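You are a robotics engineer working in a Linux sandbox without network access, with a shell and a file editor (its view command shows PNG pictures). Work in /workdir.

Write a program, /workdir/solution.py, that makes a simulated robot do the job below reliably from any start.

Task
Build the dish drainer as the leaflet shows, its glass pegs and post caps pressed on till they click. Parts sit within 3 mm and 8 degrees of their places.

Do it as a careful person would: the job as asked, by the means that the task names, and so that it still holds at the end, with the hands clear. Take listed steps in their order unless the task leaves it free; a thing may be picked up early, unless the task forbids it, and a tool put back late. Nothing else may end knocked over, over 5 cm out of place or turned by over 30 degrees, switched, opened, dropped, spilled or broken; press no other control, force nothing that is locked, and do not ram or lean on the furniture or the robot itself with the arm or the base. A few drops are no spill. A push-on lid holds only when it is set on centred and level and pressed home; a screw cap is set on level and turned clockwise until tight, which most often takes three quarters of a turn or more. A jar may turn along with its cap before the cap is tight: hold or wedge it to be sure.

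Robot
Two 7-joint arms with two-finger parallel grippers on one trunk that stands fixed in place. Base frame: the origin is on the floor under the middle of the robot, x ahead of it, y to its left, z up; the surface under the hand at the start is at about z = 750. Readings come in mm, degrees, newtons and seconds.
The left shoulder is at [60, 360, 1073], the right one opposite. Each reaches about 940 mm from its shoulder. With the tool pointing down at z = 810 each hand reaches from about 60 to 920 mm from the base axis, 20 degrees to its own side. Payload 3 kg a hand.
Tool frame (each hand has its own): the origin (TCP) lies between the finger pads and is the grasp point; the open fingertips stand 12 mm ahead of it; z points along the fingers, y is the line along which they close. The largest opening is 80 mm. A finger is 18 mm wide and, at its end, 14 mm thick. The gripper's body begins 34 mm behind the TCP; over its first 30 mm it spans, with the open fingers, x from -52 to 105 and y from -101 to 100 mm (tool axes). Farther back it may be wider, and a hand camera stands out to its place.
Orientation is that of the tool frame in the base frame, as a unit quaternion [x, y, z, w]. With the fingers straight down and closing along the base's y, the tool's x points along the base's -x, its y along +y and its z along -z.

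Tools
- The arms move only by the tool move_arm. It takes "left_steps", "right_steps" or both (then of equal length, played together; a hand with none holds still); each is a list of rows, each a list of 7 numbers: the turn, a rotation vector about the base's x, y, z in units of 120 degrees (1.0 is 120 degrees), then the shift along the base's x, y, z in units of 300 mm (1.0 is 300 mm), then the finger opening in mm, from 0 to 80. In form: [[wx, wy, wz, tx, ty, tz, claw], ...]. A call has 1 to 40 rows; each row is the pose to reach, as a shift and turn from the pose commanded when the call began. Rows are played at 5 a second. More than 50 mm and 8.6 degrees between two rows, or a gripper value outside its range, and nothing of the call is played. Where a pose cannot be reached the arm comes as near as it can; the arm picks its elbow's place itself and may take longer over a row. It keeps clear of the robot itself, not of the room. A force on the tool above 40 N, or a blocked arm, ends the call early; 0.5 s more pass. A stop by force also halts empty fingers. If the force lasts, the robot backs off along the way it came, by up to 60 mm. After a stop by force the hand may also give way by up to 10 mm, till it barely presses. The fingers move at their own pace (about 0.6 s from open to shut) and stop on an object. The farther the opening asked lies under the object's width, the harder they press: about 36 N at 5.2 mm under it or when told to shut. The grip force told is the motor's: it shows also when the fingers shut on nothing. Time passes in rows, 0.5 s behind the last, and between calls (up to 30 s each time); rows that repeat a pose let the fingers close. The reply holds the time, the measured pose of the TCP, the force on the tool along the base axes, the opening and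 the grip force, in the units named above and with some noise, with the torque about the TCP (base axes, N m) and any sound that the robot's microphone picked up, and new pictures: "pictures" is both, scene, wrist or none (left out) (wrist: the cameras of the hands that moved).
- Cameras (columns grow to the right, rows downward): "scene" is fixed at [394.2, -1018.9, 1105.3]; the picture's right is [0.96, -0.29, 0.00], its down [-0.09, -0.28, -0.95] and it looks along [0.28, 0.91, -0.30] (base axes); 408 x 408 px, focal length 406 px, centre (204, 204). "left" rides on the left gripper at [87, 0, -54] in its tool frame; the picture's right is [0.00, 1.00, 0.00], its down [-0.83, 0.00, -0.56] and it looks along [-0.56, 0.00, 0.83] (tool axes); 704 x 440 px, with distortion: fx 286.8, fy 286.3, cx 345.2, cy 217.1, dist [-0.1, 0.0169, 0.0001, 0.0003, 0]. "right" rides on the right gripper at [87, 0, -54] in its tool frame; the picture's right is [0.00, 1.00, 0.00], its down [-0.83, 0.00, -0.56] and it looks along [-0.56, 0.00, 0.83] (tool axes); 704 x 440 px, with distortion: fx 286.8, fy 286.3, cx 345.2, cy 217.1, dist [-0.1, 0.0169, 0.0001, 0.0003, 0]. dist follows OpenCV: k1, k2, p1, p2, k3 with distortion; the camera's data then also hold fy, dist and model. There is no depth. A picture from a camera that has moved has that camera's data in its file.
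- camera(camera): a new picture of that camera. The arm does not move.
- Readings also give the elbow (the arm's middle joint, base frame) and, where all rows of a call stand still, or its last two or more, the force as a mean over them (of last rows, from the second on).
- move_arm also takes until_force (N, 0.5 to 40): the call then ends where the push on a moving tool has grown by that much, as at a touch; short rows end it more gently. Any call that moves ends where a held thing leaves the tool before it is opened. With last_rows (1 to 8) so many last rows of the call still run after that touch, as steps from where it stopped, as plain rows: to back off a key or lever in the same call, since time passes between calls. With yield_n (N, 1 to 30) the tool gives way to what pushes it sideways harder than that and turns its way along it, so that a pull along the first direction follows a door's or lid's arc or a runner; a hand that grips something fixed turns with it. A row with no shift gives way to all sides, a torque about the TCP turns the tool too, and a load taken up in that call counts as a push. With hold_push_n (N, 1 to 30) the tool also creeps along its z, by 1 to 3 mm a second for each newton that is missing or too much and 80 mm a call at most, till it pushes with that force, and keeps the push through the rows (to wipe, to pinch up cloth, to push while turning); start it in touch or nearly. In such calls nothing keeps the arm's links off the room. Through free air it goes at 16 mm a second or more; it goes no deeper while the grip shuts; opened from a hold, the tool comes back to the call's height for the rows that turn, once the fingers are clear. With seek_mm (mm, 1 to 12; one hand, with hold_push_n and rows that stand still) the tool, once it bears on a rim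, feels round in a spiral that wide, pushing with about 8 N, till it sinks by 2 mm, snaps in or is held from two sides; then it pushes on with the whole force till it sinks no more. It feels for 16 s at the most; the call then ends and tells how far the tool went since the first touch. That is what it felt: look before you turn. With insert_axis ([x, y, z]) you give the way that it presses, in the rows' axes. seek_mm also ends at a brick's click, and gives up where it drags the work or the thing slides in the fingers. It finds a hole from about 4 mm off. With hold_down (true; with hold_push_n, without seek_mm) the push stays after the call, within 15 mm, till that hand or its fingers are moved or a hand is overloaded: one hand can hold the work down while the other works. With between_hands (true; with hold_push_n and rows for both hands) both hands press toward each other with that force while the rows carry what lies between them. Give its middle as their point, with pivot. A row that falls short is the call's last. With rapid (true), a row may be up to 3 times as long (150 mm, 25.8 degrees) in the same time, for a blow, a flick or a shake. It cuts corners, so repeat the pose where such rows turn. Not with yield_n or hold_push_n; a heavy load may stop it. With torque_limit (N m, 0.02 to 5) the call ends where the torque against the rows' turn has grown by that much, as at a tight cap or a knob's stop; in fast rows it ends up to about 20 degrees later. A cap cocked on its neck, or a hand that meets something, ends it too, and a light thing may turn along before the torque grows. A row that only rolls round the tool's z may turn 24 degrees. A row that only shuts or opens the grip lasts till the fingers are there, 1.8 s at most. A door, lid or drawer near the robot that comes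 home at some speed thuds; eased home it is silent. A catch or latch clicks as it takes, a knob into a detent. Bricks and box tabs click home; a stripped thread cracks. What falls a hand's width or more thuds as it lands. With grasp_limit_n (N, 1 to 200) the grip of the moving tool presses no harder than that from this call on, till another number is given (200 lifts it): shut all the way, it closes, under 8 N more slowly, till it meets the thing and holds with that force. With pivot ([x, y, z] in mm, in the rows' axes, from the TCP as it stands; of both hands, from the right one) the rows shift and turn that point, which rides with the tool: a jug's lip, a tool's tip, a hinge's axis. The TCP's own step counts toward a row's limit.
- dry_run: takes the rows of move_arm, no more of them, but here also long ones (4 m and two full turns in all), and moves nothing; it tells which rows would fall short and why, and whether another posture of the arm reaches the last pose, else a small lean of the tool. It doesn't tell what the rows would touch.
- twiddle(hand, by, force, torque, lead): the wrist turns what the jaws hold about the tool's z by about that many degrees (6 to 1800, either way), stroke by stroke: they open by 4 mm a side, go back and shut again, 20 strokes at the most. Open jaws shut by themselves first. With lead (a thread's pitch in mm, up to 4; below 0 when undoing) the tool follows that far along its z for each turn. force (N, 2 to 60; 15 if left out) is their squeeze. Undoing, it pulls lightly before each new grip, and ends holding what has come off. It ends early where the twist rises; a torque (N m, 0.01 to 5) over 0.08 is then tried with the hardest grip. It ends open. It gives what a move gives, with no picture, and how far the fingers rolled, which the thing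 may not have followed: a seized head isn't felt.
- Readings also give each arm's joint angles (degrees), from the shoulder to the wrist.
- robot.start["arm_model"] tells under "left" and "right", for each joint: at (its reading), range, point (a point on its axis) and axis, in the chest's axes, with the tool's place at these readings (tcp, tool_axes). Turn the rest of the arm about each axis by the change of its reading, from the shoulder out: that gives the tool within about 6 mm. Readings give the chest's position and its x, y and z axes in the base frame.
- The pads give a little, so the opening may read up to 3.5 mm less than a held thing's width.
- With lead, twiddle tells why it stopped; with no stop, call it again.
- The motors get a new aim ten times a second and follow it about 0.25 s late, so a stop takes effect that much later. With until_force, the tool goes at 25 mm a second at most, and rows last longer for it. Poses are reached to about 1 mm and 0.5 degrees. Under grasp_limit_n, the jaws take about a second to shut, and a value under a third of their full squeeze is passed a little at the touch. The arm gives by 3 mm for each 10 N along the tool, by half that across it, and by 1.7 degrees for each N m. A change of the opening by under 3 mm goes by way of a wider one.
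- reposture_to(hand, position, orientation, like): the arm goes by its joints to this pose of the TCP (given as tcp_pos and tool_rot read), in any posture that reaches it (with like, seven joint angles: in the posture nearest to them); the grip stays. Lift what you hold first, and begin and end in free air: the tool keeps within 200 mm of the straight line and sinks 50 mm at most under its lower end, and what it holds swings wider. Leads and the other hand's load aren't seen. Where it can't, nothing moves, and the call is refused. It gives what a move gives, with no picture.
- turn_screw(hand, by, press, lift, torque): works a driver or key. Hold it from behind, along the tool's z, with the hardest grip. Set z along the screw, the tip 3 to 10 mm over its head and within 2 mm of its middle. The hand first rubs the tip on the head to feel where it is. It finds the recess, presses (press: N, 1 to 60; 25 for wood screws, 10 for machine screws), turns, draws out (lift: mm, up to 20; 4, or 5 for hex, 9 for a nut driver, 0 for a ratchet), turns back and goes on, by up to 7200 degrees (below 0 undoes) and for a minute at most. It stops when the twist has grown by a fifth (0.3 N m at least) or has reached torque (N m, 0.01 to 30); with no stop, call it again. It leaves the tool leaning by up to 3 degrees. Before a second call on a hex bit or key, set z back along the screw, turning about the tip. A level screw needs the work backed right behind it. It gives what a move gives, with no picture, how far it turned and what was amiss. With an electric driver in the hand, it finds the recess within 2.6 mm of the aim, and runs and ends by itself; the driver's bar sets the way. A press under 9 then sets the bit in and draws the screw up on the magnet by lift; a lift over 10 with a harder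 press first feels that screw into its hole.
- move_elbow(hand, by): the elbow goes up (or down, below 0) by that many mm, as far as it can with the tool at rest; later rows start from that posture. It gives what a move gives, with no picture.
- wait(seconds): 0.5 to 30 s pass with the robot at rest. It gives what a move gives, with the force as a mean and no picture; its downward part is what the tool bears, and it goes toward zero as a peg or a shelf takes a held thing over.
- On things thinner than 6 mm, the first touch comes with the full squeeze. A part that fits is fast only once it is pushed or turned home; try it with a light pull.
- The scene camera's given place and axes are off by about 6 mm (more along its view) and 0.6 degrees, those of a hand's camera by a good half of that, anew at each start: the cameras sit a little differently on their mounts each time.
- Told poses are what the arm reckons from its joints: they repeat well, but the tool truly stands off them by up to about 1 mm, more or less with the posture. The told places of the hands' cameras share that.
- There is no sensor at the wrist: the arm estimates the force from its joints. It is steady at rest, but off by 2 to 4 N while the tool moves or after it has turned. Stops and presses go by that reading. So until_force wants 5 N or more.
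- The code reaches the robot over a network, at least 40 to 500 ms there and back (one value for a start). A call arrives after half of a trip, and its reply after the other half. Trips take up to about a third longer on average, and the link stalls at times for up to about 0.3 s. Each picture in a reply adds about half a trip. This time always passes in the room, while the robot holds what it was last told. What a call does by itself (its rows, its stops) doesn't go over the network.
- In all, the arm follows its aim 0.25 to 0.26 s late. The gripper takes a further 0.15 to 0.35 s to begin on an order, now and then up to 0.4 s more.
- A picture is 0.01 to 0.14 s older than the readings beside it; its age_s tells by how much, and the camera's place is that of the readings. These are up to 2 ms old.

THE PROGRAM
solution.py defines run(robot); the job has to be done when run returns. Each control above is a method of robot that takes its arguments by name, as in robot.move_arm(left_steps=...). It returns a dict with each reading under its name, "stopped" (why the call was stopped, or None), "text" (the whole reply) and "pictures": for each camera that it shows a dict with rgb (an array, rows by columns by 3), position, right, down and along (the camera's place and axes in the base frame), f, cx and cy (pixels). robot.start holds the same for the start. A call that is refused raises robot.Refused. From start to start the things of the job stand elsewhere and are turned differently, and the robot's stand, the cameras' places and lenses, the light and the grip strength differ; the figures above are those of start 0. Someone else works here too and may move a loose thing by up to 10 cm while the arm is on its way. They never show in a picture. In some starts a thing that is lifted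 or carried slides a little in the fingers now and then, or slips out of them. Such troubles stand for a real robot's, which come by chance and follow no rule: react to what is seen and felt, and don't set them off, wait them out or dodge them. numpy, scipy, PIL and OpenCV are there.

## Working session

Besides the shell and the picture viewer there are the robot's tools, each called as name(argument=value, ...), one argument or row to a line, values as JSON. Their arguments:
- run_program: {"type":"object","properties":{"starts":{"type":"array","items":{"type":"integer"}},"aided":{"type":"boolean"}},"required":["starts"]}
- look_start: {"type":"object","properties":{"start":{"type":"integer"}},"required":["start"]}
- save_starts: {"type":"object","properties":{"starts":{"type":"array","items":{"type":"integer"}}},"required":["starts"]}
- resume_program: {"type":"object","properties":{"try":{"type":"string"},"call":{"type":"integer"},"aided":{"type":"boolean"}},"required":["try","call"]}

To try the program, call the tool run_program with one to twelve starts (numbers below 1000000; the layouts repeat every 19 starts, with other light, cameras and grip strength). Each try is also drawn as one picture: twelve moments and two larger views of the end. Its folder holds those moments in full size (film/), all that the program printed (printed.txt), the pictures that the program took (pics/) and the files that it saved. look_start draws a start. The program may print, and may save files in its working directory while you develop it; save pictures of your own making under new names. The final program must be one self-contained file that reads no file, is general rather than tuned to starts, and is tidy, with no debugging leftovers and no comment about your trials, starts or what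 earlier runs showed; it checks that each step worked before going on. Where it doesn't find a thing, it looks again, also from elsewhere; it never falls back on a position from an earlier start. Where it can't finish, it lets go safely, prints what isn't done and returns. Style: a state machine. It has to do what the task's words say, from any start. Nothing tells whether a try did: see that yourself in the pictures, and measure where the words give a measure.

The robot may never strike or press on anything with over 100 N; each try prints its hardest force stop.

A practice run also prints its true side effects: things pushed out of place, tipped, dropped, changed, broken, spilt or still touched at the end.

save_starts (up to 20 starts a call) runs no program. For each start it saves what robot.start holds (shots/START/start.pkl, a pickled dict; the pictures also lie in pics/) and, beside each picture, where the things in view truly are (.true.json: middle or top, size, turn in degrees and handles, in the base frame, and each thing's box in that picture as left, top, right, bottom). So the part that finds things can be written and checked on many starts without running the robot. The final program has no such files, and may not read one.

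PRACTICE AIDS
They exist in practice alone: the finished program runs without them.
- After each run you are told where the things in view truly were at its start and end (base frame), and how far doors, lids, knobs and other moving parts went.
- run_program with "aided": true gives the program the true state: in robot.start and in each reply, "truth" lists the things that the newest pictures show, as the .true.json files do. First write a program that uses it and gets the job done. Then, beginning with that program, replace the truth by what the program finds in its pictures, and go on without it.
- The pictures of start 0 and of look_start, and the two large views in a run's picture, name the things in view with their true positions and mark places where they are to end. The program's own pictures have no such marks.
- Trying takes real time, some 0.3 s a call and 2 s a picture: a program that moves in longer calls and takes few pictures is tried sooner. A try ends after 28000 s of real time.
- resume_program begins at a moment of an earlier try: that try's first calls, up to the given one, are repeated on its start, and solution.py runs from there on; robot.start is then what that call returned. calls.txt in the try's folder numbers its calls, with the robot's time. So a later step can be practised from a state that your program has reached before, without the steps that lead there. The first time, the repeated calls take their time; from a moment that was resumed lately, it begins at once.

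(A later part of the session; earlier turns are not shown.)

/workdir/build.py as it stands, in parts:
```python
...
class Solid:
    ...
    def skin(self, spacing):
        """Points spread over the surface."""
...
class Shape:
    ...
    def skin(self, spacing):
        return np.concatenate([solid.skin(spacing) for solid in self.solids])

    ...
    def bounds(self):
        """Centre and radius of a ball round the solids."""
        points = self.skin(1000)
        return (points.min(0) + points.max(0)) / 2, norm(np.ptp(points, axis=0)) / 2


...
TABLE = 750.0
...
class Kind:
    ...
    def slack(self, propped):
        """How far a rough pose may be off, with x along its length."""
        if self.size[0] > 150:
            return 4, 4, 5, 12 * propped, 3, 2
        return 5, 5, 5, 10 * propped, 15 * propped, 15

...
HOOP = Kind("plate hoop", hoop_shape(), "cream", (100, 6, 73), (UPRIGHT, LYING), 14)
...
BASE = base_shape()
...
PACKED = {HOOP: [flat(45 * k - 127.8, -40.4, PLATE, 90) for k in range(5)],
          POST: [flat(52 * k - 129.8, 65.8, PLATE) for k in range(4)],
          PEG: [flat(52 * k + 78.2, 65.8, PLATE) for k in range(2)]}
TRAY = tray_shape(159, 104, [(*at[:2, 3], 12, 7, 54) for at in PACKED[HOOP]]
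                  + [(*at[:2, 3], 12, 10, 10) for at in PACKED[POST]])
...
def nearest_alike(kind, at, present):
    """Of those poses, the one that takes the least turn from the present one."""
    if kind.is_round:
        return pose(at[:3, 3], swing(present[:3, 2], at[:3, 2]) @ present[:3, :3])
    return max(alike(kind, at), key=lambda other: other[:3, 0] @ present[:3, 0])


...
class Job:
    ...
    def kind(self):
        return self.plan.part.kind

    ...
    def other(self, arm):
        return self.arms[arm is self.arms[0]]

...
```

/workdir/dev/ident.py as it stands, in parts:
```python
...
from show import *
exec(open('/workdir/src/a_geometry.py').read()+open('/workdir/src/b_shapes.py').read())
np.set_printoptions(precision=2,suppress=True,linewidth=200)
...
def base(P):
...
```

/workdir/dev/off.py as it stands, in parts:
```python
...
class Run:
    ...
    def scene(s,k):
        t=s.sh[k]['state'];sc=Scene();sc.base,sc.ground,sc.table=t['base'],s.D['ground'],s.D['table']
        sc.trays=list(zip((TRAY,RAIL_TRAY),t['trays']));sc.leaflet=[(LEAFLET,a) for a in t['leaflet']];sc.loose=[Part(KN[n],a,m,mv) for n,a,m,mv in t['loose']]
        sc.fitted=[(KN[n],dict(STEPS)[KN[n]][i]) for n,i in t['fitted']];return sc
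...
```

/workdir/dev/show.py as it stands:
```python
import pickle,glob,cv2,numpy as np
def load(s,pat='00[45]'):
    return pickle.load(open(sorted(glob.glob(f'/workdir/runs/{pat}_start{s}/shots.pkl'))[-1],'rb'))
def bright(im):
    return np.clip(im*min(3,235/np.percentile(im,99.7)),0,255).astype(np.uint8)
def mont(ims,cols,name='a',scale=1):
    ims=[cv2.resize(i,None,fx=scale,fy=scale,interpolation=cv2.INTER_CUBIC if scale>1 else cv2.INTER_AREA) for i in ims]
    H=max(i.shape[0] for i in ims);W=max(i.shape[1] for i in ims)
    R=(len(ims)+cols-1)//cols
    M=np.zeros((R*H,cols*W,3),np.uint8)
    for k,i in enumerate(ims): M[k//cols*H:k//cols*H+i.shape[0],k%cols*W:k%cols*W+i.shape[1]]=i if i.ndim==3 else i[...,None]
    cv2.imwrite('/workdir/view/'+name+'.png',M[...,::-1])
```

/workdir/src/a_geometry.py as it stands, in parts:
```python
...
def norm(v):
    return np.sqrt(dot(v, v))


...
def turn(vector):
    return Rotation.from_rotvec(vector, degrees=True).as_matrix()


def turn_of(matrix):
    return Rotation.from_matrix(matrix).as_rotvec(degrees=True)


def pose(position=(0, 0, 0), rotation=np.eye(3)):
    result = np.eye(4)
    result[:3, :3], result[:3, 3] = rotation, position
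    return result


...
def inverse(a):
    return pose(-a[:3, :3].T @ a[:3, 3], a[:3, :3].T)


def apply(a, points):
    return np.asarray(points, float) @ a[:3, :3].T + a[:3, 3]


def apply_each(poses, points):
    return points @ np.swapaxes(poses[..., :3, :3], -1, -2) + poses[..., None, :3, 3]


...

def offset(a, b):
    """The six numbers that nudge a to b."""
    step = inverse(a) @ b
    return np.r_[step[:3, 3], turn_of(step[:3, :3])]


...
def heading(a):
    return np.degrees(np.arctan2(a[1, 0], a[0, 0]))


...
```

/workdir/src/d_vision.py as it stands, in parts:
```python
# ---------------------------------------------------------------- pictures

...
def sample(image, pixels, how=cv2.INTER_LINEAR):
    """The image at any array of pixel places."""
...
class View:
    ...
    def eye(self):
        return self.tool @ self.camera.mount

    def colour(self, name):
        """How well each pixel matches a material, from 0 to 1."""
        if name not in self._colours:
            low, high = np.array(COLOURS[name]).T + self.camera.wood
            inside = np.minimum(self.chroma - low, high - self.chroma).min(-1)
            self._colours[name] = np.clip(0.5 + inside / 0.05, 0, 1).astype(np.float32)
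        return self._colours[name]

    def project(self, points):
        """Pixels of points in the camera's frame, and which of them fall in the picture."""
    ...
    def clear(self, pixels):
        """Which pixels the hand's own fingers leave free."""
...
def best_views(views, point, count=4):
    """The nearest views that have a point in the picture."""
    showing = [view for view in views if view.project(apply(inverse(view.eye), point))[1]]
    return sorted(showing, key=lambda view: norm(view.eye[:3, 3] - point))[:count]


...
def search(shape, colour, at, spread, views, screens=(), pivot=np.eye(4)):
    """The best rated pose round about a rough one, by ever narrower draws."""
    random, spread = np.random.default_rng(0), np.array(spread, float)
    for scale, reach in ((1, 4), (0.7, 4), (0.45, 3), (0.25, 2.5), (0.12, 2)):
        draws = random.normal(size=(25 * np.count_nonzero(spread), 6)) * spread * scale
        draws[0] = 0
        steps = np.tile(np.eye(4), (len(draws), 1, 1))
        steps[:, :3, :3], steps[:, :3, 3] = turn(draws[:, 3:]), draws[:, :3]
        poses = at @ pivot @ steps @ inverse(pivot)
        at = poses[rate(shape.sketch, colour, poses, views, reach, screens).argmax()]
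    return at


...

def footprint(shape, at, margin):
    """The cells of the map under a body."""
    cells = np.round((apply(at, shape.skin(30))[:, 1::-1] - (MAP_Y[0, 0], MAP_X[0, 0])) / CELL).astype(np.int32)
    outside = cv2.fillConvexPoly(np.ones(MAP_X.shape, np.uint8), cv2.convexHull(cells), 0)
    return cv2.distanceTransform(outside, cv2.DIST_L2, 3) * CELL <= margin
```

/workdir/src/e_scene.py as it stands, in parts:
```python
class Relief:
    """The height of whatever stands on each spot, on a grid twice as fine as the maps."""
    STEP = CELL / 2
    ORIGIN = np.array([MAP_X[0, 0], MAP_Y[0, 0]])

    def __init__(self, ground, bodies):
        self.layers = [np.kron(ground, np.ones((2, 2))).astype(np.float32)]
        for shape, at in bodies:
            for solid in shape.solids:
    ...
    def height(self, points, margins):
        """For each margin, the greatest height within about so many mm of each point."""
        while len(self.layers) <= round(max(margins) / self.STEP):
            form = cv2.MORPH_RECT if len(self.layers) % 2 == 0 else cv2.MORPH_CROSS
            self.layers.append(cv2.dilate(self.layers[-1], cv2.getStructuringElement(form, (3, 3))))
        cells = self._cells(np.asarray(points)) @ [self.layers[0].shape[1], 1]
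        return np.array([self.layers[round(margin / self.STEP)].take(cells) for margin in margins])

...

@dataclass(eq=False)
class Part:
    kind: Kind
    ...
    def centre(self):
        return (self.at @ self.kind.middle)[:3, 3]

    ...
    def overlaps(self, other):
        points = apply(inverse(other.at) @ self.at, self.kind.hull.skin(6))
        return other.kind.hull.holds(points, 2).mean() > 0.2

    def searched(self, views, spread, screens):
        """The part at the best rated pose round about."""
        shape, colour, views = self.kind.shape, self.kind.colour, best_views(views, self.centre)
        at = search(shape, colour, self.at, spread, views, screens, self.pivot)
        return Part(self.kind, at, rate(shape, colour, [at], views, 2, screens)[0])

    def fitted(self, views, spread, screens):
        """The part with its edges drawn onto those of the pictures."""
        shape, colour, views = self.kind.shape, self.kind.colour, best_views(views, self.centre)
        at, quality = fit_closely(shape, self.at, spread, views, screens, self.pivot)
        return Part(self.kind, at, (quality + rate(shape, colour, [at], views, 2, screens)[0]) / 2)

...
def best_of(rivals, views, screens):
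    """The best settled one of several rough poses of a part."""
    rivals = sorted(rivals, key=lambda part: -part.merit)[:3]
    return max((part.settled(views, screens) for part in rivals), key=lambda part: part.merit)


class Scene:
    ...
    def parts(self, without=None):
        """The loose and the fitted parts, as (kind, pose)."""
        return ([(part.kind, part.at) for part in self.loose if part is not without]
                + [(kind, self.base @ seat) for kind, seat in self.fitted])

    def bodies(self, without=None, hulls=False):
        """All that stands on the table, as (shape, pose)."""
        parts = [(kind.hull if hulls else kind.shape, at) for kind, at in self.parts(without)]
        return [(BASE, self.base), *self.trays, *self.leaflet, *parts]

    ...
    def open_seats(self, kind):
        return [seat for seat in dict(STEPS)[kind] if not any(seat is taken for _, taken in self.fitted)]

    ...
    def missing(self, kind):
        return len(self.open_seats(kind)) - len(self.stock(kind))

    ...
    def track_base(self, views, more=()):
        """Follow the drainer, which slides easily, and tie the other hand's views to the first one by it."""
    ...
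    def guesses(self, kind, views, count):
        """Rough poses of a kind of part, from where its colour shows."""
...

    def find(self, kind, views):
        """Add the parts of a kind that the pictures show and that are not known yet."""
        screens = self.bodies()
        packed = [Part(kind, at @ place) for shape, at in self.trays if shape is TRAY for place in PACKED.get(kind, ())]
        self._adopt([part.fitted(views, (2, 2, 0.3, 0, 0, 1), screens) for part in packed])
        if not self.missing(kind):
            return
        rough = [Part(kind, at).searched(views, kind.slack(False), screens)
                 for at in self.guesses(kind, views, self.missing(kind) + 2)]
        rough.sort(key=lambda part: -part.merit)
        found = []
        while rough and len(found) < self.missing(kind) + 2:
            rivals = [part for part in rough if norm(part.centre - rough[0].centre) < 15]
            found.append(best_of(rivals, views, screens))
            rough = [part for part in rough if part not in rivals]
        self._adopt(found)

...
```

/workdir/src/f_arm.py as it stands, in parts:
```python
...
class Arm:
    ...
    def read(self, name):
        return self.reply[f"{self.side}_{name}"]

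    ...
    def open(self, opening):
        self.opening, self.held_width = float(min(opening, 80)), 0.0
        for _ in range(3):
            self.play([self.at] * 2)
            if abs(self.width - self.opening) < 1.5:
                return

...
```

run_program(
  starts=[4,0,1],
)

```text
start 4: the program ran to its end; ended at 440 s after 211 calls; force stops 0; side effects: window sash2 is still touched; drainer peg0 is still touched; picture: runs/012_start4/film.png
truly, at the start (base frame, mm): drainer base middle [561.0, -29.0, 766.0], turned 169.0 degrees; plate hoop middle [452.0, 215.0, 795.0], turned 1.0 degrees; plate hoop middle [497.0, 216.0, 795.0], turned 1.0 degrees; plate hoop middle [542.0, 217.0, 795.0], turned 1.0 degrees; plate hoop middle [587.0, 218.0, 795.0], turned 1.0 degrees; plate hoop middle [632.0, 219.0, 795.0], turned 1.0 degrees; cutlery cup middle [434.0, 450.0, 794.0], turned 174.0 degrees; corner post middle [447.0, 321.0, 817.0], turned 91.0 degrees; corner post middle [499.0, 322.0, 817.0], turned 91.0 degrees; corner post middle [551.0, 323.0, 817.0], turned 91.0 degrees; corner post middle [603.0, 325.0, 817.0], turned 91.0 degrees; long rail middle [541.0, -202.0, 772.0], turned -3.0 degrees; short rail middle [497.0, -473.0, 756.0], turned -133.0 degrees; long rail middle [538.0, -254.0, 772.0], turned -3.0 degrees; short rail middle [473.0, -363.0, 772.0], turned -93.0 degrees; glass peg middle [655.0, 326.0, 798.0], turned 91.0 degrees
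truly, at the end (base frame, mm): drainer base middle [489.0, 164.0, 870.0], turned 164.0 degrees; plate hoop middle [482.0, 161.0, 916.0], turned 165.0 degrees; plate hoop middle [505.0, 154.0, 894.0], turned -15.0 degrees; plate hoop middle [553.0, 140.0, 851.0], turned -15.0 degrees; plate hoop middle [577.0, 134.0, 829.0], turned -15.0 degrees; plate hoop middle [529.0, 147.0, 872.0], turned 165.0 degrees; cutlery cup middle [434.0, 450.0, 794.0], turned 174.0 degrees; corner post middle [447.0, 321.0, 817.0], turned 91.0 degrees; corner post middle [499.0, 322.0, 817.0], turned 91.0 degrees; long rail middle [541.0, -202.0, 772.0], turned -3.0 degrees; short rail middle [497.0, -473.0, 756.0], turned -133.0 degrees; long rail middle [538.0, -254.0, 772.0], turned -3.0 degrees; short rail middle [473.0, -363.0, 772.0], turned -93.0 degrees; glass peg middle [473.0, 211.0, 952.0], turned 39.0 degrees; glass peg middle [707.0, 327.0, 798.0], turned 91.0 degrees; post cap middle [725.0, -322.0, 759.0], turned 24.0 degrees
Setback: the glass peg did not click
Setback: the left arm fell short
Setback: the drainer is not where it was
Setback: the drainer is not where it was
Setback: the glass peg did not click
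Setback: the left arm fell short
Setback: the drainer is not where it was
Setback: the glass peg did not click
cpu 44 pics 38

start 0: the program ran to its end; ended at 273 s after 140 calls; force stops 4, the hardest at 45 N; side effects: drainer hoop0 is still touched; picture: runs/012_start0/film.png
truly, at the start (base frame, mm): drainer base middle [669.0, -49.0, 766.0], turned 179.0 degrees; plate hoop middle [527.0, 197.0, 795.0], turned 0.0 degrees; plate hoop middle [572.0, 197.0, 795.0], turned 0.0 degrees; plate hoop middle [617.0, 197.0, 795.0], turned 0.0 degrees; plate hoop middle [662.0, 197.0, 795.0], turned 0.0 degrees; plate hoop middle [707.0, 197.0, 795.0], turned 0.0 degrees; cutlery cup middle [797.0, 248.0, 802.0], turned -2.0 degrees; corner post middle [525.0, 303.0, 817.0], turned 90.0 degrees; corner post middle [577.0, 303.0, 817.0], turned 90.0 degrees; corner post middle [629.0, 303.0, 817.0], turned 90.0 degrees; corner post middle [681.0, 303.0, 817.0], turned 90.0 degrees; long rail middle [654.0, -223.0, 761.0], turned 164.0 degrees; short rail middle [585.0, -381.0, 772.0], turned -91.0 degrees; long rail middle [646.0, -323.0, 772.0], turned -1.0 degrees; short rail middle [569.0, -520.0, 756.0], turned 122.0 degrees; glass peg middle [733.0, 303.0, 798.0], turned 90.0 degrees
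truly, at the end (base frame, mm): drainer base middle [669.0, -49.0, 766.0], turned 179.0 degrees; plate hoop middle [300.0, -382.0, 1036.0], turned -90.0 degrees; plate hoop middle [664.0, -48.0, 797.0], turned -1.0 degrees; plate hoop middle [617.0, 197.0, 795.0], turned 0.0 degrees; plate hoop middle [697.0, -48.0, 797.0], turned -1.0 degrees; plate hoop middle [631.0, -43.0, 804.0], turned -1.0 degrees; cutlery cup middle [797.0, 248.0, 802.0], turned -2.0 degrees; corner post middle [525.0, 303.0, 817.0], turned 90.0 degrees; corner post middle [577.0, 303.0, 817.0], turned 90.0 degrees; corner post middle [629.0, 303.0, 817.0], turned 90.0 degrees; corner post middle [681.0, 303.0, 817.0], turned 90.0 degrees; long rail middle [654.0, -223.0, 761.0], turned 164.0 degrees; short rail middle [585.0, -381.0, 772.0], turned -91.0 degrees; long rail middle [646.0, -323.0, 772.0], turned -1.0 degrees; short rail middle [569.0, -520.0, 756.0], turned 122.0 degrees; glass peg middle [733.0, 303.0, 798.0], turned 90.0 degrees
Setback: the plate hoop slipped out of the fingers
Setback: the plate hoop stopped 12 mm above its seat
Setback: the right arm fell short
Setback: stopped in row 6 (right hand): the force on the tool passed its limit at 45 N (the reading
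Setback: the right arm fell short
Setback: stopped in row 6 (right hand): the force on the tool passed its limit at 43 N (the reading
Setback: stopped in row 6 (right hand): the force on the tool passed its limit at 44 N (the reading
Setback: stopped in row 6 (right hand): the force on the tool passed its limit at 45 N (the reading
Not done: 3 x plate hoop
Not done: 2 x glass peg
Not done: 1 x cutlery cup
Not done: 4 x corner post
Not done: 2 x long rail
Not done: 2 x short rail
Not done: 4 x post cap
cpu 41 pics 30

start 1: the program ran to its end; ended at 254 s after 117 calls; force stops 7, the hardest at 50 N; side effects: drainer hoop1 is still touched; picture: runs/012_start1/film.png
truly, at the start (base frame, mm): drainer base middle [633.0, 56.0, 766.0], turned -165.0 degrees; plate hoop middle [477.0, 297.0, 795.0], turned 0.0 degrees; plate hoop middle [522.0, 297.0, 795.0], turned 0.0 degrees; plate hoop middle [567.0, 297.0, 795.0], turned 0.0 degrees; plate hoop middle [612.0, 297.0, 795.0], turned 0.0 degrees; plate hoop middle [657.0, 297.0, 795.0], turned 0.0 degrees; cutlery cup middle [798.0, 345.0, 794.0], turned -76.0 degrees; corner post middle [475.0, 403.0, 817.0], turned 90.0 degrees; corner post middle [527.0, 403.0, 817.0], turned 90.0 degrees; corner post middle [579.0, 403.0, 817.0], turned 90.0 degrees; corner post middle [631.0, 403.0, 817.0], turned 90.0 degrees; long rail middle [424.0, -161.0, 756.0], turned 91.0 degrees; short rail middle [540.0, -275.0, 772.0], turned -91.0 degrees; long rail middle [601.0, -218.0, 772.0], turned -1.0 degrees; short rail middle [488.0, -377.0, 756.0], turned 80.0 degrees; glass peg middle [683.0, 403.0, 798.0], turned 90.0 degrees
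truly, at the end (base frame, mm): drainer base middle [633.0, 56.0, 766.0], turned -165.0 degrees; plate hoop middle [660.0, 63.0, 797.0], turned -165.0 degrees; plate hoop middle [298.0, 379.0, 1045.0], turned -91.0 degrees; plate hoop middle [567.0, 297.0, 795.0], turned 0.0 degrees; plate hoop middle [612.0, 297.0, 795.0], turned 0.0 degrees; plate hoop middle [692.0, 72.0, 797.0], turned -165.0 degrees; cutlery cup middle [798.0, 345.0, 794.0], turned -76.0 degrees; corner post middle [475.0, 403.0, 817.0], turned 90.0 degrees; corner post middle [527.0, 403.0, 817.0], turned 90.0 degrees; corner post middle [579.0, 403.0, 817.0], turned 90.0 degrees; corner post middle [631.0, 403.0, 817.0], turned 90.0 degrees; long rail middle [424.0, -161.0, 756.0], turned 91.0 degrees; short rail middle [540.0, -275.0, 772.0], turned -91.0 degrees; long rail middle [601.0, -218.0, 772.0], turned -1.0 degrees; short rail middle [488.0, -377.0, 756.0], turned 80.0 degrees; glass peg middle [683.0, 403.0, 798.0], turned 90.0 degrees
Setback: the plate hoop slipped out of the fingers
Setback: stopped in row 11 (left hand): the force on the tool passed its limit at 47 N (the reading
Setback: stopped in row 6 (left hand): the force on the tool passed its limit at 47 N (the readings
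Setback: stopped in row 6 (left hand): the force on the tool passed its limit at 46 N (the readings
Setback: stopped in row 6 (left hand): the force on the tool passed its limit at 49 N (the readings
Setback: stopped in row 6 (left hand): the force on the tool passed its limit at 50 N (the readings
Setback: stopped in row 6 (left hand): the force on the tool passed its limit at 45 N (the readings
Setback: stopped in row 6 (left hand): the force on the tool passed its limit at 45 N (the readings
Not done: 4 x plate hoop
Not done: 2 x glass peg
Not done: 1 x cutlery cup
Not done: 4 x corner post
Not done: 2 x long rail
Not done: 2 x short rail
Not done: 4 x post cap
cpu 42 pics 24
```

```bash
cd /workdir/runs && tail -n 32 012_start4/log.txt | cut -c1-330 | head -14; echo; cut -c1-260 012_start0/log.txt | sed -n '2,36p'; echo;  cut -c1-260 012_start1/log.txt | sed -n '11,24p'
```

```text
insert  t246 0s (True [0.3 0.1 0.4 -0.2 0.4 -0.2] )
verify #23-23 t252 0s (0.67 [-0.5 0.2 -0.1 -0.2 0.0 -0.1]) base (0.74) [0.0 0.1 -0.0 0.0]
choose  t252 0s  == plate hoop right 4.54 [586.8 218.7 794.4] -> [653.9 -46.8 760.6] seat lean 0 0
inspect #24-25 t260 1s (0.80 [0.5 -0.6 0.1 0.0 0.0 0.2])
align #26-26 t278 0s (0.79 [0.2 -0.1 0.1] 0.84 [0.9 -0.1 -0.7]) base (0.74) [-0.0 0.0 -0.0 -0.0]
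insert  t284 0s (True [0.6 0.1 -0.2 0.1 0.1 0.0] )
verify #27-27 t290 0s (0.66 [0.1 0.2 0.1 -0.2 0.0 0.0]) base (0.68) [0.0 0.0 0.0 0.0]
choose  t290 1s  == glass peg left 0.60 [655.6 326.2 798.0] -> [498.8 24.9 760.6] seat lean 0 0
inspect #28-29 t304 1s (0.89 [-0.1 0.0 0.4 0.0 0.0 -0.0])
align #30-30 t321 0s (0.93 [0.7 -0.2 0.3] 0.90 [1.7 -0.5 -0.1]) base (0.80) [0.7 1.1 -0.8 -0.0]
insert  t325 0s (True [0.4 -0.4 4.8 -0.2 0.1 0.1] )
   ! left 327.80 snap  (498.80 22.70 823.70) 12.80
SETBACK the glass peg did not click
press  t333 0s ((15 [0.7 -0.2 0.6] snap) (24 [1.6 0.5 0.5] snap) (30 [3.0 1.1 0.3] snap) (30 [3.1 1.2 0.3] snap))

choose  t37 1s  == plate hoop left 3.58 [707.0 196.3 794.4] -> [630.4 -48.2 760.2] seat lean 15 15
inspect #8-9 t73 1s (0.78 [0.8 0.1 0.0 0.0 0.0 0.1])
   ! left 86.90 None stopped in row 17 (left hand): the held thing left the tool; the commanded pose is now the measured one (629.60 -47.50 859.50) 0.00
SETBACK the plate hoop slipped out of the fingers
search #10-17 t124 5s  (rail [645.0 -323.0 772.0] 0 0.89) (rail [654.0 -223.0 762.0] 6 0.85) (rail [585.0 -381.0 772.0] 0 0.94) (rail [568.0 -520.0 756.0] 0 0.92) ( cup [797.0 248.0 802.0] 0 0.88) ( cap [877.0 -352.0 758.0] 0 0.82) ( cap [827.0 -425.0 757.0] 0
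choose  t124 1s  == plate hoop right 3.08 [662.0 196.3 794.5] -> [696.2 -49.1 760.4] seat lean 15 15
inspect #18-19 t138 1s (0.70 [0.5 0.4 0.4 0.0 0.0 -0.1])
align #20-20 t152 0s (0.83 [-0.1 0.1 -0.0] 0.83 [-2.2 1.4 3.7]) base (0.78) [-0.4 -0.3 -0.3 -0.2]
SETBACK the plate hoop stopped 12 mm above its seat
insert  t159 0s (True [-0.0 -0.6 12.3 -0.2 0.2 0.1] )
align #21-22 t171 1s (0.84 [-0.1 -0.0 0.0] 0.84 [-2.7 2.2 4.6] 0.80 [-0.3 0.3 0.1] 0.84 [-0.9 0.3 0.1]) base (0.78 0.68) [-0.3 0.1 -0.0 0.0]
insert  t178 0s (True [0.1 0.0 -0.1 -0.1 0.0 -0.2] )
verify #23-23 t183 0s (0.62 [0.1 -0.4 -0.2 -0.4 0.2 -0.2]) base (0.75) [0.1 -0.5 0.1 0.0]
choose  t183 1s  == plate hoop right 3.69 [571.8 197.1 794.5] -> [663.7 -48.1 760.1] seat lean 0 0
inspect #24-25 t191 1s (0.78 [0.1 0.2 0.4 0.0 0.0 0.2])
align #26-26 t205 0s (0.89 [0.2 -0.0 0.1] 0.78 [-5.3 5.1 6.7]) base (0.77) [0.1 0.5 0.2 0.0]
insert  t214 0s (True [-0.2 -0.4 0.3 -0.2 0.2 0.1] )
verify #27-27 t219 0s (0.68 [-0.2 -0.4 -0.1 -0.2 0.5 0.2]) base (0.77) [-0.2 -0.2 -0.2 0.0]
choose  t219 0s  == plate hoop right 3.69 [526.7 196.7 794.6] -> [630.8 -48.1 760.0] seat lean 0 0
inspect #28-29 t227 1s (0.76 [0.3 -0.0 0.1 0.0 0.0 -0.0])
SETBACK the right arm fell short
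   ! right 246.70 None stopped in row 6 (right hand): the force on the tool passed its limit at 45 N (the readings are from after the stop); the commande (639.30 -50.20 896.60) 5.10
SETBACK stopped in row 6 (right hand): the force on the tool passed its limit at 45 N (the readings are from after the stop); the commanded pose is now the me
SETBACK the right arm fell short
   ! right 258.00 None stopped in row 6 (right hand): the force on the tool passed its limit at 43 N (the readings are from after the stop); the commande (638.90 -49.30 888.90) 5.10
SETBACK stopped in row 6 (right hand): the force on the tool passed its limit at 43 N (the readings are from after the stop); the commanded pose is now the me
   ! right 263.30 None stopped in row 6 (right hand): the force on the tool passed its limit at 44 N (the readings are from after the stop); the commande (636.60 -48.40 887.10) 5.10
SETBACK stopped in row 6 (right hand): the force on the tool passed its limit at 44 N (the readings are from after the stop); the commanded pose is now the me
   ! right 268.60 None stopped in row 6 (right hand): the force on the tool passed its limit at 45 N (the readings are from after the stop); the commande (638.00 -48.00 887.70) 5.10
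SETBACK stopped in row 6 (right hand): the force on the tool passed its limit at 45 N (the readings are from after the stop); the commanded pose is now the me

verify #21-21 t183 0s (0.73 [0.4 -0.2 -0.4 -0.2 -0.1 -0.0]) base (0.78) [-0.1 -0.2 -0.0 0.0]
choose  t183 0s  == plate hoop left 4.57 [521.9 298.1 794.5] -> [659.7 63.9 759.9] seat lean 15 15
inspect #22-23 t194 1s (0.77 [0.4 0.2 -0.2 0.0 0.0 -0.1])
   ! left 211.70 None stopped in row 11 (left hand): the force on the tool passed its limit at 47 N (the readings are from after the stop); the commande (664.90 60.10 892.30) 4.90
SETBACK stopped in row 11 (left hand): the force on the tool passed its limit at 47 N (the readings are from after the stop); the commanded pose is now the me
   ! left 217.30 None stopped in row 6 (left hand): the force on the tool passed its limit at 47 N (the readings are from after the stop); the commanded (665.70 63.90 888.00) 4.90
SETBACK stopped in row 6 (left hand): the force on the tool passed its limit at 47 N (the readings are from after the stop); the commanded pose is now the mea
   ! left 222.90 None stopped in row 6 (left hand): the force on the tool passed its limit at 46 N (the readings are from after the stop); the commanded (664.70 63.90 886.90) 4.90
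SETBACK stopped in row 6 (left hand): the force on the tool passed its limit at 46 N (the readings are from after the stop); the commanded pose is now the mea
   ! left 228.90 None stopped in row 6 (left hand): the force on the tool passed its limit at 49 N (the readings are from after the stop); the commanded (665.90 63.60 884.50) 4.90
SETBACK stopped in row 6 (left hand): the force on the tool passed its limit at 49 N (the readings are from after the stop); the commanded pose is now the mea
   ! left 235.00 None stopped in row 6 (left hand): the force on the tool passed its limit at 50 N (the readings are from after the stop); the commanded (665.70 64.90 878.90) 4.90
SETBACK stopped in row 6 (left hand): the force on the tool passed its limit at 50 N (the readings are from after the stop); the commanded pose is now the mea
   ! left 241.10 None stopped in row 6 (left hand): the force on the tool passed its limit at 45 N (the readings are from after the stop); the commanded (665.30 64.30 871.40) 4.90
```

View /workdir/runs/012_start0/film.png

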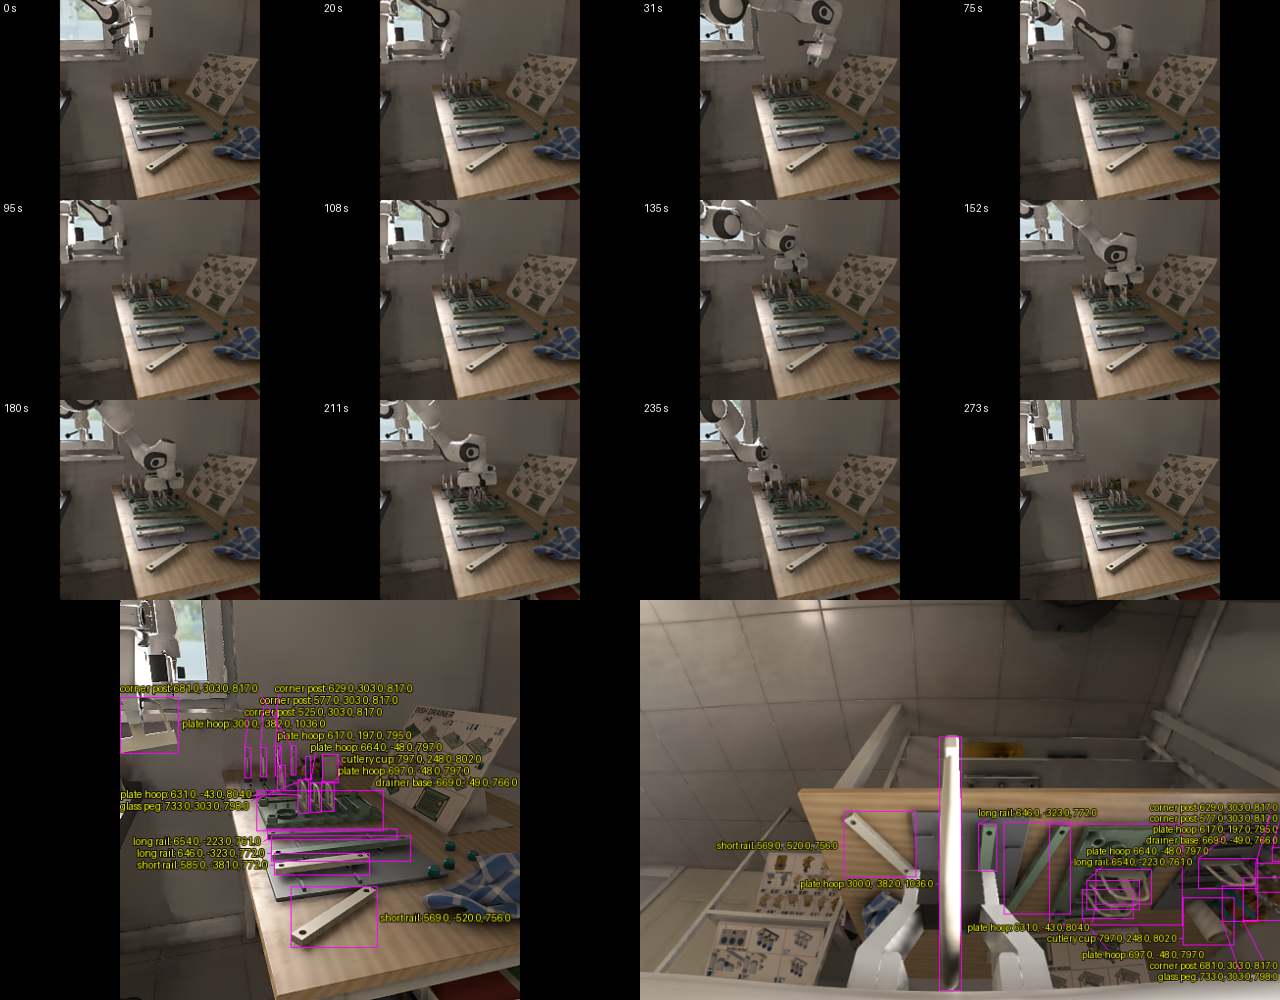

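```bash
cd /workdir/runs && cut -c1-200 012_start1/log.txt | sed -n '2,5p'; for s in 0 1; do grep -n -m1 -B6 -A0 ' recover ' 012_start$s/trace.txt | cut -c1-170; done; tail -3 012_start0/calls.txt | cut -c1-200; ls -la --time-style=full-iso 012_start*/log.txt 012_start*/pics/00[01]*.png | cut -c24-
```

```text
choose  t37 4s  == plate hoop left 1.68 [476.7 298.0 794.5] -> [660.1 64.5 759.9] seat lean 15 15
inspect #8-9 t75 1s (0.76 [0.5 -0.1 -0.3 0.0 0.0 0.1])
SETBACK the plate hoop slipped out of the fingers
   ! left 94.20 None stopped in row 1 (left hand): the held thing left the tool; the commanded pose is now the measured one (661.70 63.30 853.00) 0.00
25-75.40 grasp l 2 [761.7 174.7 893.3] err [-0.0 0.0 -0.0] [0.0 0.2 0.0] F [1.4 1.8 -1.3] w 21.80 q (11 46 10 76 -23 65 -61)  
26-76.90 grasp l 4 [706.9 197.0 851.0] err [0.3 0.1 0.6] [0.1 -0.2 -0.0] F [1.5 2.0 -1.0] w 21.80 q (9 39 9 95 -25 54 -57)  
27-79.30 grasp l 9 [706.9 197.0 816.0] err [0.4 0.6 -0.7] [0.1 -0.1 0.0] F [1.1 -1.4 0.1] w 21.80 q (10 43 8 94 -26 51 -56) {'until_force': 8} 
28-81.00 grasp l 3 [707.3 197.6 815.3] err [-1.1 -0.1 0.2] [-0.6 0.1 0.0] F [1.3 -1.6 -0.8] w 5.10 q (10 43 8 94 -26 50 -56)  
29-82.60 grasp l 5 [706.2 197.5 840.5] err [0.5 -0.4 0.4] [-0.0 -0.0 -0.0] F [0.7 -1.2 0.1] w 5.10 q (9 40 9 95 -25 52 -57)  
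30-86.90 carry l 17 [630.4 -47.7 845.7] err [-0.7 0.2 13.7] [0.2 0.1 -0.3] F [0.8 0.3 -0.8] w 0.00 q (28 47 14 79 -24 66 -40)  ((stopped in row 17 (left hand) the held th
31:87.70 recover l 1 [629.7 -47.6 859.4] err [0.4 0.0 1.3] [0.0 0.0 0.0] F [-0.4 0.7 -0.5] w 0.00 q (28 47 14 79 -24 66 -40)  
25-77.70 grasp l 2 [422.0 318.8 893.0] err [0.0 0.0 0.0] [0.0 0.0 0.0] F [3.8 2.0 -3.5] w 21.70 q (-4 -10 9 162 33 32 66)  
26-79.20 grasp l 4 [476.8 298.4 850.7] err [0.2 -0.1 0.1] [-0.3 0.1 -0.2] F [3.0 2.1 -2.4] w 21.70 q (-3 6 10 151 35 26 65)  
27-81.80 grasp l 9 [476.8 298.4 815.8] err [0.2 -0.1 0.1] [0.1 -0.2 0.2] F [-0.1 0.8 0.7] w 21.70 q (-3 12 11 150 39 20 61) {'until_force': 8} 
28-83.50 grasp l 3 [477.0 298.3 815.9] err [0.0 0.1 -0.1] [0.0 0.0 0.0] F [-0.1 0.9 0.6] w 4.90 q (-3 12 11 150 39 20 61)  
29-85.20 grasp l 5 [477.0 298.4 840.8] err [-0.7 0.0 0.4] [0.0 0.0 -0.0] F [-0.1 1.4 -1.0] w 4.90 q (-3 7 10 151 36 24 64)  
30-93.30 carry l 33 [660.1 64.5 846.0] err [1.6 -1.5 7.0] [0.0 -0.3 0.1] F [-3.5 -3.7 16.3] w 0.00 q (12 44 22 87 -29 65 -30)  
31:94.20 recover l 1 [661.8 63.0 853.0] err [0.2 -0.2 0.1] [0.0 -0.2 -0.0] F [-3.8 -2.8 5.8] w 0.00 q (12 44 22 87 -29 65 -30)  ((stopped in row 1 (left hand) the held th
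138 268.6 s move_arm
139 271.8 s move_arm
140 273.4 s move_arm
t   3781 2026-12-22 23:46:12.125035704 +0000 012_start0/log.txt
t 445239 1970-01-01 00:00:00.000000000 +0000 012_start0/pics/000_left.png
t 398586 1970-01-01 00:00:00.000000000 +0000 012_start0/pics/000_right.png
t 253106 1970-01-01 00:00:00.000000000 +0000 012_start0/pics/000_scene.png
t   4042 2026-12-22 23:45:24.801033974 +0000 012_start1/log.txt
t 373068 1970-01-01 00:00:00.000000000 +0000 012_start1/pics/000_left.png
t 412650 1970-01-01 00:00:00.000000000 +0000 012_start1/pics/000_right.png
t 311771 1970-01-01 00:00:00.000000000 +0000 012_start1/pics/000_scene.png
t   4053 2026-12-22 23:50:19.941044761 +0000 012_start4/log.txt
t 419946 1970-01-01 00:00:00.000000000 +0000 012_start4/pics/000_left.png
t 454982 1970-01-01 00:00:00.000000000 +0000 012_start4/pics/000_right.png
t 279706 1970-01-01 00:00:00.000000000 +0000 012_start4/pics/000_scene.png
```

```bash
cd /workdir
cat > dev/ed.py <<'E'
def sub(f,a,b):
    f='/workdir/'+f;s=open(f).read();assert s.count(a)==1,(f,a,s.count(a));open(f,'w').write(s.replace(a,b))
def span(f,a,b,new):
    f='/workdir/'+f;s=open(f).read();i=s.index(a);j=s.index(b,i+1) if b else len(s);open(f,'w').write(s[:i]+new+s[j:])
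E
cd dev && python - <<'E'
from ed import *
sub('src/a_geometry.py','''def offset(a, b):''','''def nudges(sixes):
    steps = np.tile(np.eye(4), (len(sixes), 1, 1))
    steps[:, :3, :3], steps[:, :3, 3] = turn(sixes[:, 3:]), sixes[:, :3]
    return steps


def offset(a, b):''')
sub('src/d_vision.py','''        steps = np.tile(np.eye(4), (len(draws), 1, 1))
        steps[:, :3, :3], steps[:, :3, 3] = turn(draws[:, 3:]), draws[:, :3]
        poses = at @ pivot @ steps @ inverse(pivot)
''','''        poses = at @ pivot @ nudges(draws) @ inverse(pivot)
''')
sub('src/d_vision.py','''class Relief''' if 0 else '''def footprint(''','''class Cloud:
    """How well each point in the space round a spot shows a material that no known body accounts for."""
    STEP = 4.0

    def __init__(self, views, colour, spot, known, floor):
        self.origin = np.array([spot[0] - 180, spot[1] - 180, TABLE - self.STEP])
        points = self.origin + self.STEP * np.moveaxis(np.mgrid[:91, :91, :40], 0, -1)
        total, count = 0, 0
        for view in views:
            match = view.colour(colour).copy()
            for shape, at in known:
                for solid in shape.solids:
                    corners, inside = view.project(apply(inverse(view.eye) @ at, solid.skin(20)))
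                    if inside.any():
                        cv2.fillConvexPoly(match, cv2.convexHull(corners.round().astype(np.int32)), 0.4)
            pixels, seen = view.project(apply(inverse(view.eye), points))
            seen &= view.clear(pixels)
            total, count = total + seen * sample(cv2.dilate(match, np.ones((3, 3))), pixels), count + seen
        merit = (total / np.maximum(count, 3)) ** 2 - (points[..., 2] < floor.height(points, [0])[0] - self.STEP)
        self.merit = np.pad(merit[1:-1, 1:-1, 1:-1], 1, constant_values=-1)

    def rate(self, poses, points):
        cells = np.round((apply_each(poses, points) - self.origin) / self.STEP).astype(int)
        return self.merit.take(np.ravel_multi_index(np.moveaxis(cells, -1, 0), self.merit.shape, "clip")).mean(-1)

    def poses(self, shape, count):
        """Unlike poses, turned any way, in which a shape lies best within the cloud."""
        random, points = np.random.default_rng(0), shape.skin(8)
        points = points[random.permutation(len(points))[:60]]
        odds = np.maximum(self.merit.ravel(), 1e-3) ** 4
        cells = np.transpose(np.unravel_index(random.choice(odds.size, 60000, p=odds / odds.sum()), self.merit.shape))
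        poses = nudges(np.c_[self.origin + self.STEP * cells, turn_of(Rotation.random(len(cells), 0).as_matrix())])
        poses[:, :3, 3] = apply_each(poses, -random.choice(points, (len(poses), 1)))[:, 0]
        poses = poses[np.argsort(-self.rate(poses, points[:30]))[:150]]
        for scale in (1, 0.7, 0.5, 0.35, 0.25):
            steps = nudges(np.vstack([np.zeros(6), random.normal(size=(60, 6)) * (5, 5, 5, 10, 10, 10) * scale]))
            tries = poses[:, None] @ (pose(points.mean(0)) @ steps @ pose(-points.mean(0)))
            poses = tries[np.arange(len(poses)), self.rate(tries, points).argmax(1)]
        poses, found = poses[np.argsort(-self.rate(poses, points))], []
        while len(poses) and len(found) < count:
            found.append(poses[0])
            poses = poses[norm(apply_each(poses - poses[0], points)).mean(1) > 0.3 * shape.bounds[1]]
        return found


def footprint(''')
f='src/e_scene.py'
span(f,'    def find(self, kind','''# ------------------------------------------''' if 0 else None,'''    def find(self, kind, views, spot=None):
        """Add the parts of a kind that the pictures show and that are not known yet; near a spot, in any pose."""
        screens, found = self.bodies(), []
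        packed = [Part(kind, at @ place) for shape, at in self.trays if shape is TRAY for place in PACKED.get(kind, ())]
        self._adopt([part.fitted(views, (2, 2, 0.3, 0, 0, 1), screens) for part in packed], SURE)
        if not self.missing(kind):
            return
        rough = [Part(kind, at).searched(views, kind.slack(False), screens)
                 for at in self.guesses(kind, views, self.missing(kind) + 2)]
        rough.sort(key=lambda part: -part.merit)
        while rough and len(found) < self.missing(kind) + 2:
            rivals = [part for part in rough if norm(part.centre - rough[0].centre) < 15]
            found.append(best_of(rivals, views, screens))
            rough = [part for part in rough if part not in rivals]
        if spot is not None:
            found += self.tumbled(kind, best_views(views, spot, 6), spot)
        self._adopt(found, LIKELY)

    def tumbled(self, kind, views, spot):
        """Parts that may have come to lie near a spot."""
        known = [(other.shape, at) for other, at in self.parts() if other.colour == kind.colour]
        cloud = Cloud(views, kind.colour, spot, known, Relief(self.ground, [(BASE, self.base), *self.leaflet]))
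        screens, spread = self.bodies(), kind.slack(True)
        poses = cloud.poses(kind.shape, 10) + [self.base @ seat for seat in self.open_seats(kind)]
        return [Part(kind, at).searched(views, spread, screens).fitted(views, spread, screens) for at in poses]

    def _adopt(self, parts, least):
        self.tried = parts
        for part in sorted(parts, key=lambda part: -part.merit):
            known = [Part(*entry) for entry in self.parts()] + self.ruled_out * bool(part.merit < SURE + 0.1)
            if part.merit > least and self.missing(part.kind) and not any(part.overlaps(other) for other in known):
                self.loose.append(part)

    def seat_of(self, part):
        """The open seat that a part sits in, if any."""
        for seat in self.open_seats(part.kind):
            due = nearest_alike(part.kind, self.base @ seat, part.at)
            miss = offset(due @ part.kind.middle, part.at @ part.kind.middle)
            if norm(miss[:3]) < 2.5 and norm(miss[3:]) < 4:
                return seat
        return None

    def mark_fitted(self, part, seat):
        self.loose.remove(part)
        self.fitted.append((part.kind, seat))


''')
sub(f,'''@dataclass(eq=False)
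class Part:''','''LIKELY, SURE = 0.42, 0.52       # merits from which a part is worth a closer look, and is taken to be there


@dataclass(eq=False)
class Part:''')
E
tail -c 200 ../src/d_vision.py; head -c 100 ../src/f_arm.py
cat > t.py <<'E'
from off import *
for n,spot in (('012_start0',(630,-48,800)),('012_start1',(661,63,800))):
    R=Run(n);sc=R.scene(17);vs=[R.view(k) for k in range(10,18)];t=time.time()
    sc.track_base(best_views(vs,sc.base[:3,3]))
    ps=sc.tumbled(HOOP,best_views(vs,np.array(spot),6),spot);print(time.time()-t)
    for p in ps:print(p.centre.round(),round(heading(p.at)),round(p.tilt),round(p.merit,2),end=' | ')
E
OMP_NUM_THREADS=1 python t.py
```

```text
, 0])) / CELL).astype(np.int32)
    outside = cv2.fillConvexPoly(np.ones(MAP_X.shape, np.uint8), cv2.convexHull(cells), 0)
    return cv2.distanceTransform(outside, cv2.DIST_L2, 3) * CELL <= margin


# ---------------------------------------------------------------- the arms

DOWN = np.diag([-1.0, 13.7092971801757812
[630. -44. 805.] -90 9 0.73 | [630. -44. 805.] 90 9 0.75 | [629. -30. 813.] -95 171 0.45 | [631. -44. 810.] 88 169 0.47 | [628. -44. 805.] -90 148 0.39 | [627. -44. 819.] -7 89 0.46 | [627. -42. 811.] 102 122 0.52 | [628. -43. 821.] 80 52 0.52 | [629. -54. 825.] -66 108 0.45 | [627. -43. 817.] 66 107 0.51 | [752. -49. 792.] -131 45 0.2 | [741. -50. 801.] -133 30 0.19 | [690. -51. 791.] -67 39 0.24 | [651. -53. 805.] -50 5 0.28 | [628. -39. 805.] -93 5 0.45 | 2.953817844390869
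[659.  64. 804.] 104 7 0.71 | [659.  63. 804.] -76 7 0.67 | [815. 108. 841.] 143 111 0.47 | [812. 111. 845.] -57 127 0.46 | [813.  89. 843.] -107 132 0.4 | [810.  98. 851.] -76 38 0.38 | [813.  90. 848.] -95 35 0.42 | [820.  92. 834.] 109 138 0.47 | [659.  65. 806.] -78 163 0.45 | [807. 124. 854.] -48 61 0.42 | [712.  81. 791.] -85 48 0.2 | [677.  68. 802.] -41 29 0.31 | [660.  63. 804.] -76 7 0.72 | [634.  54. 805.] -120 45 0.3 | [597.  59. 803.] -30 38 0.17 | 
```

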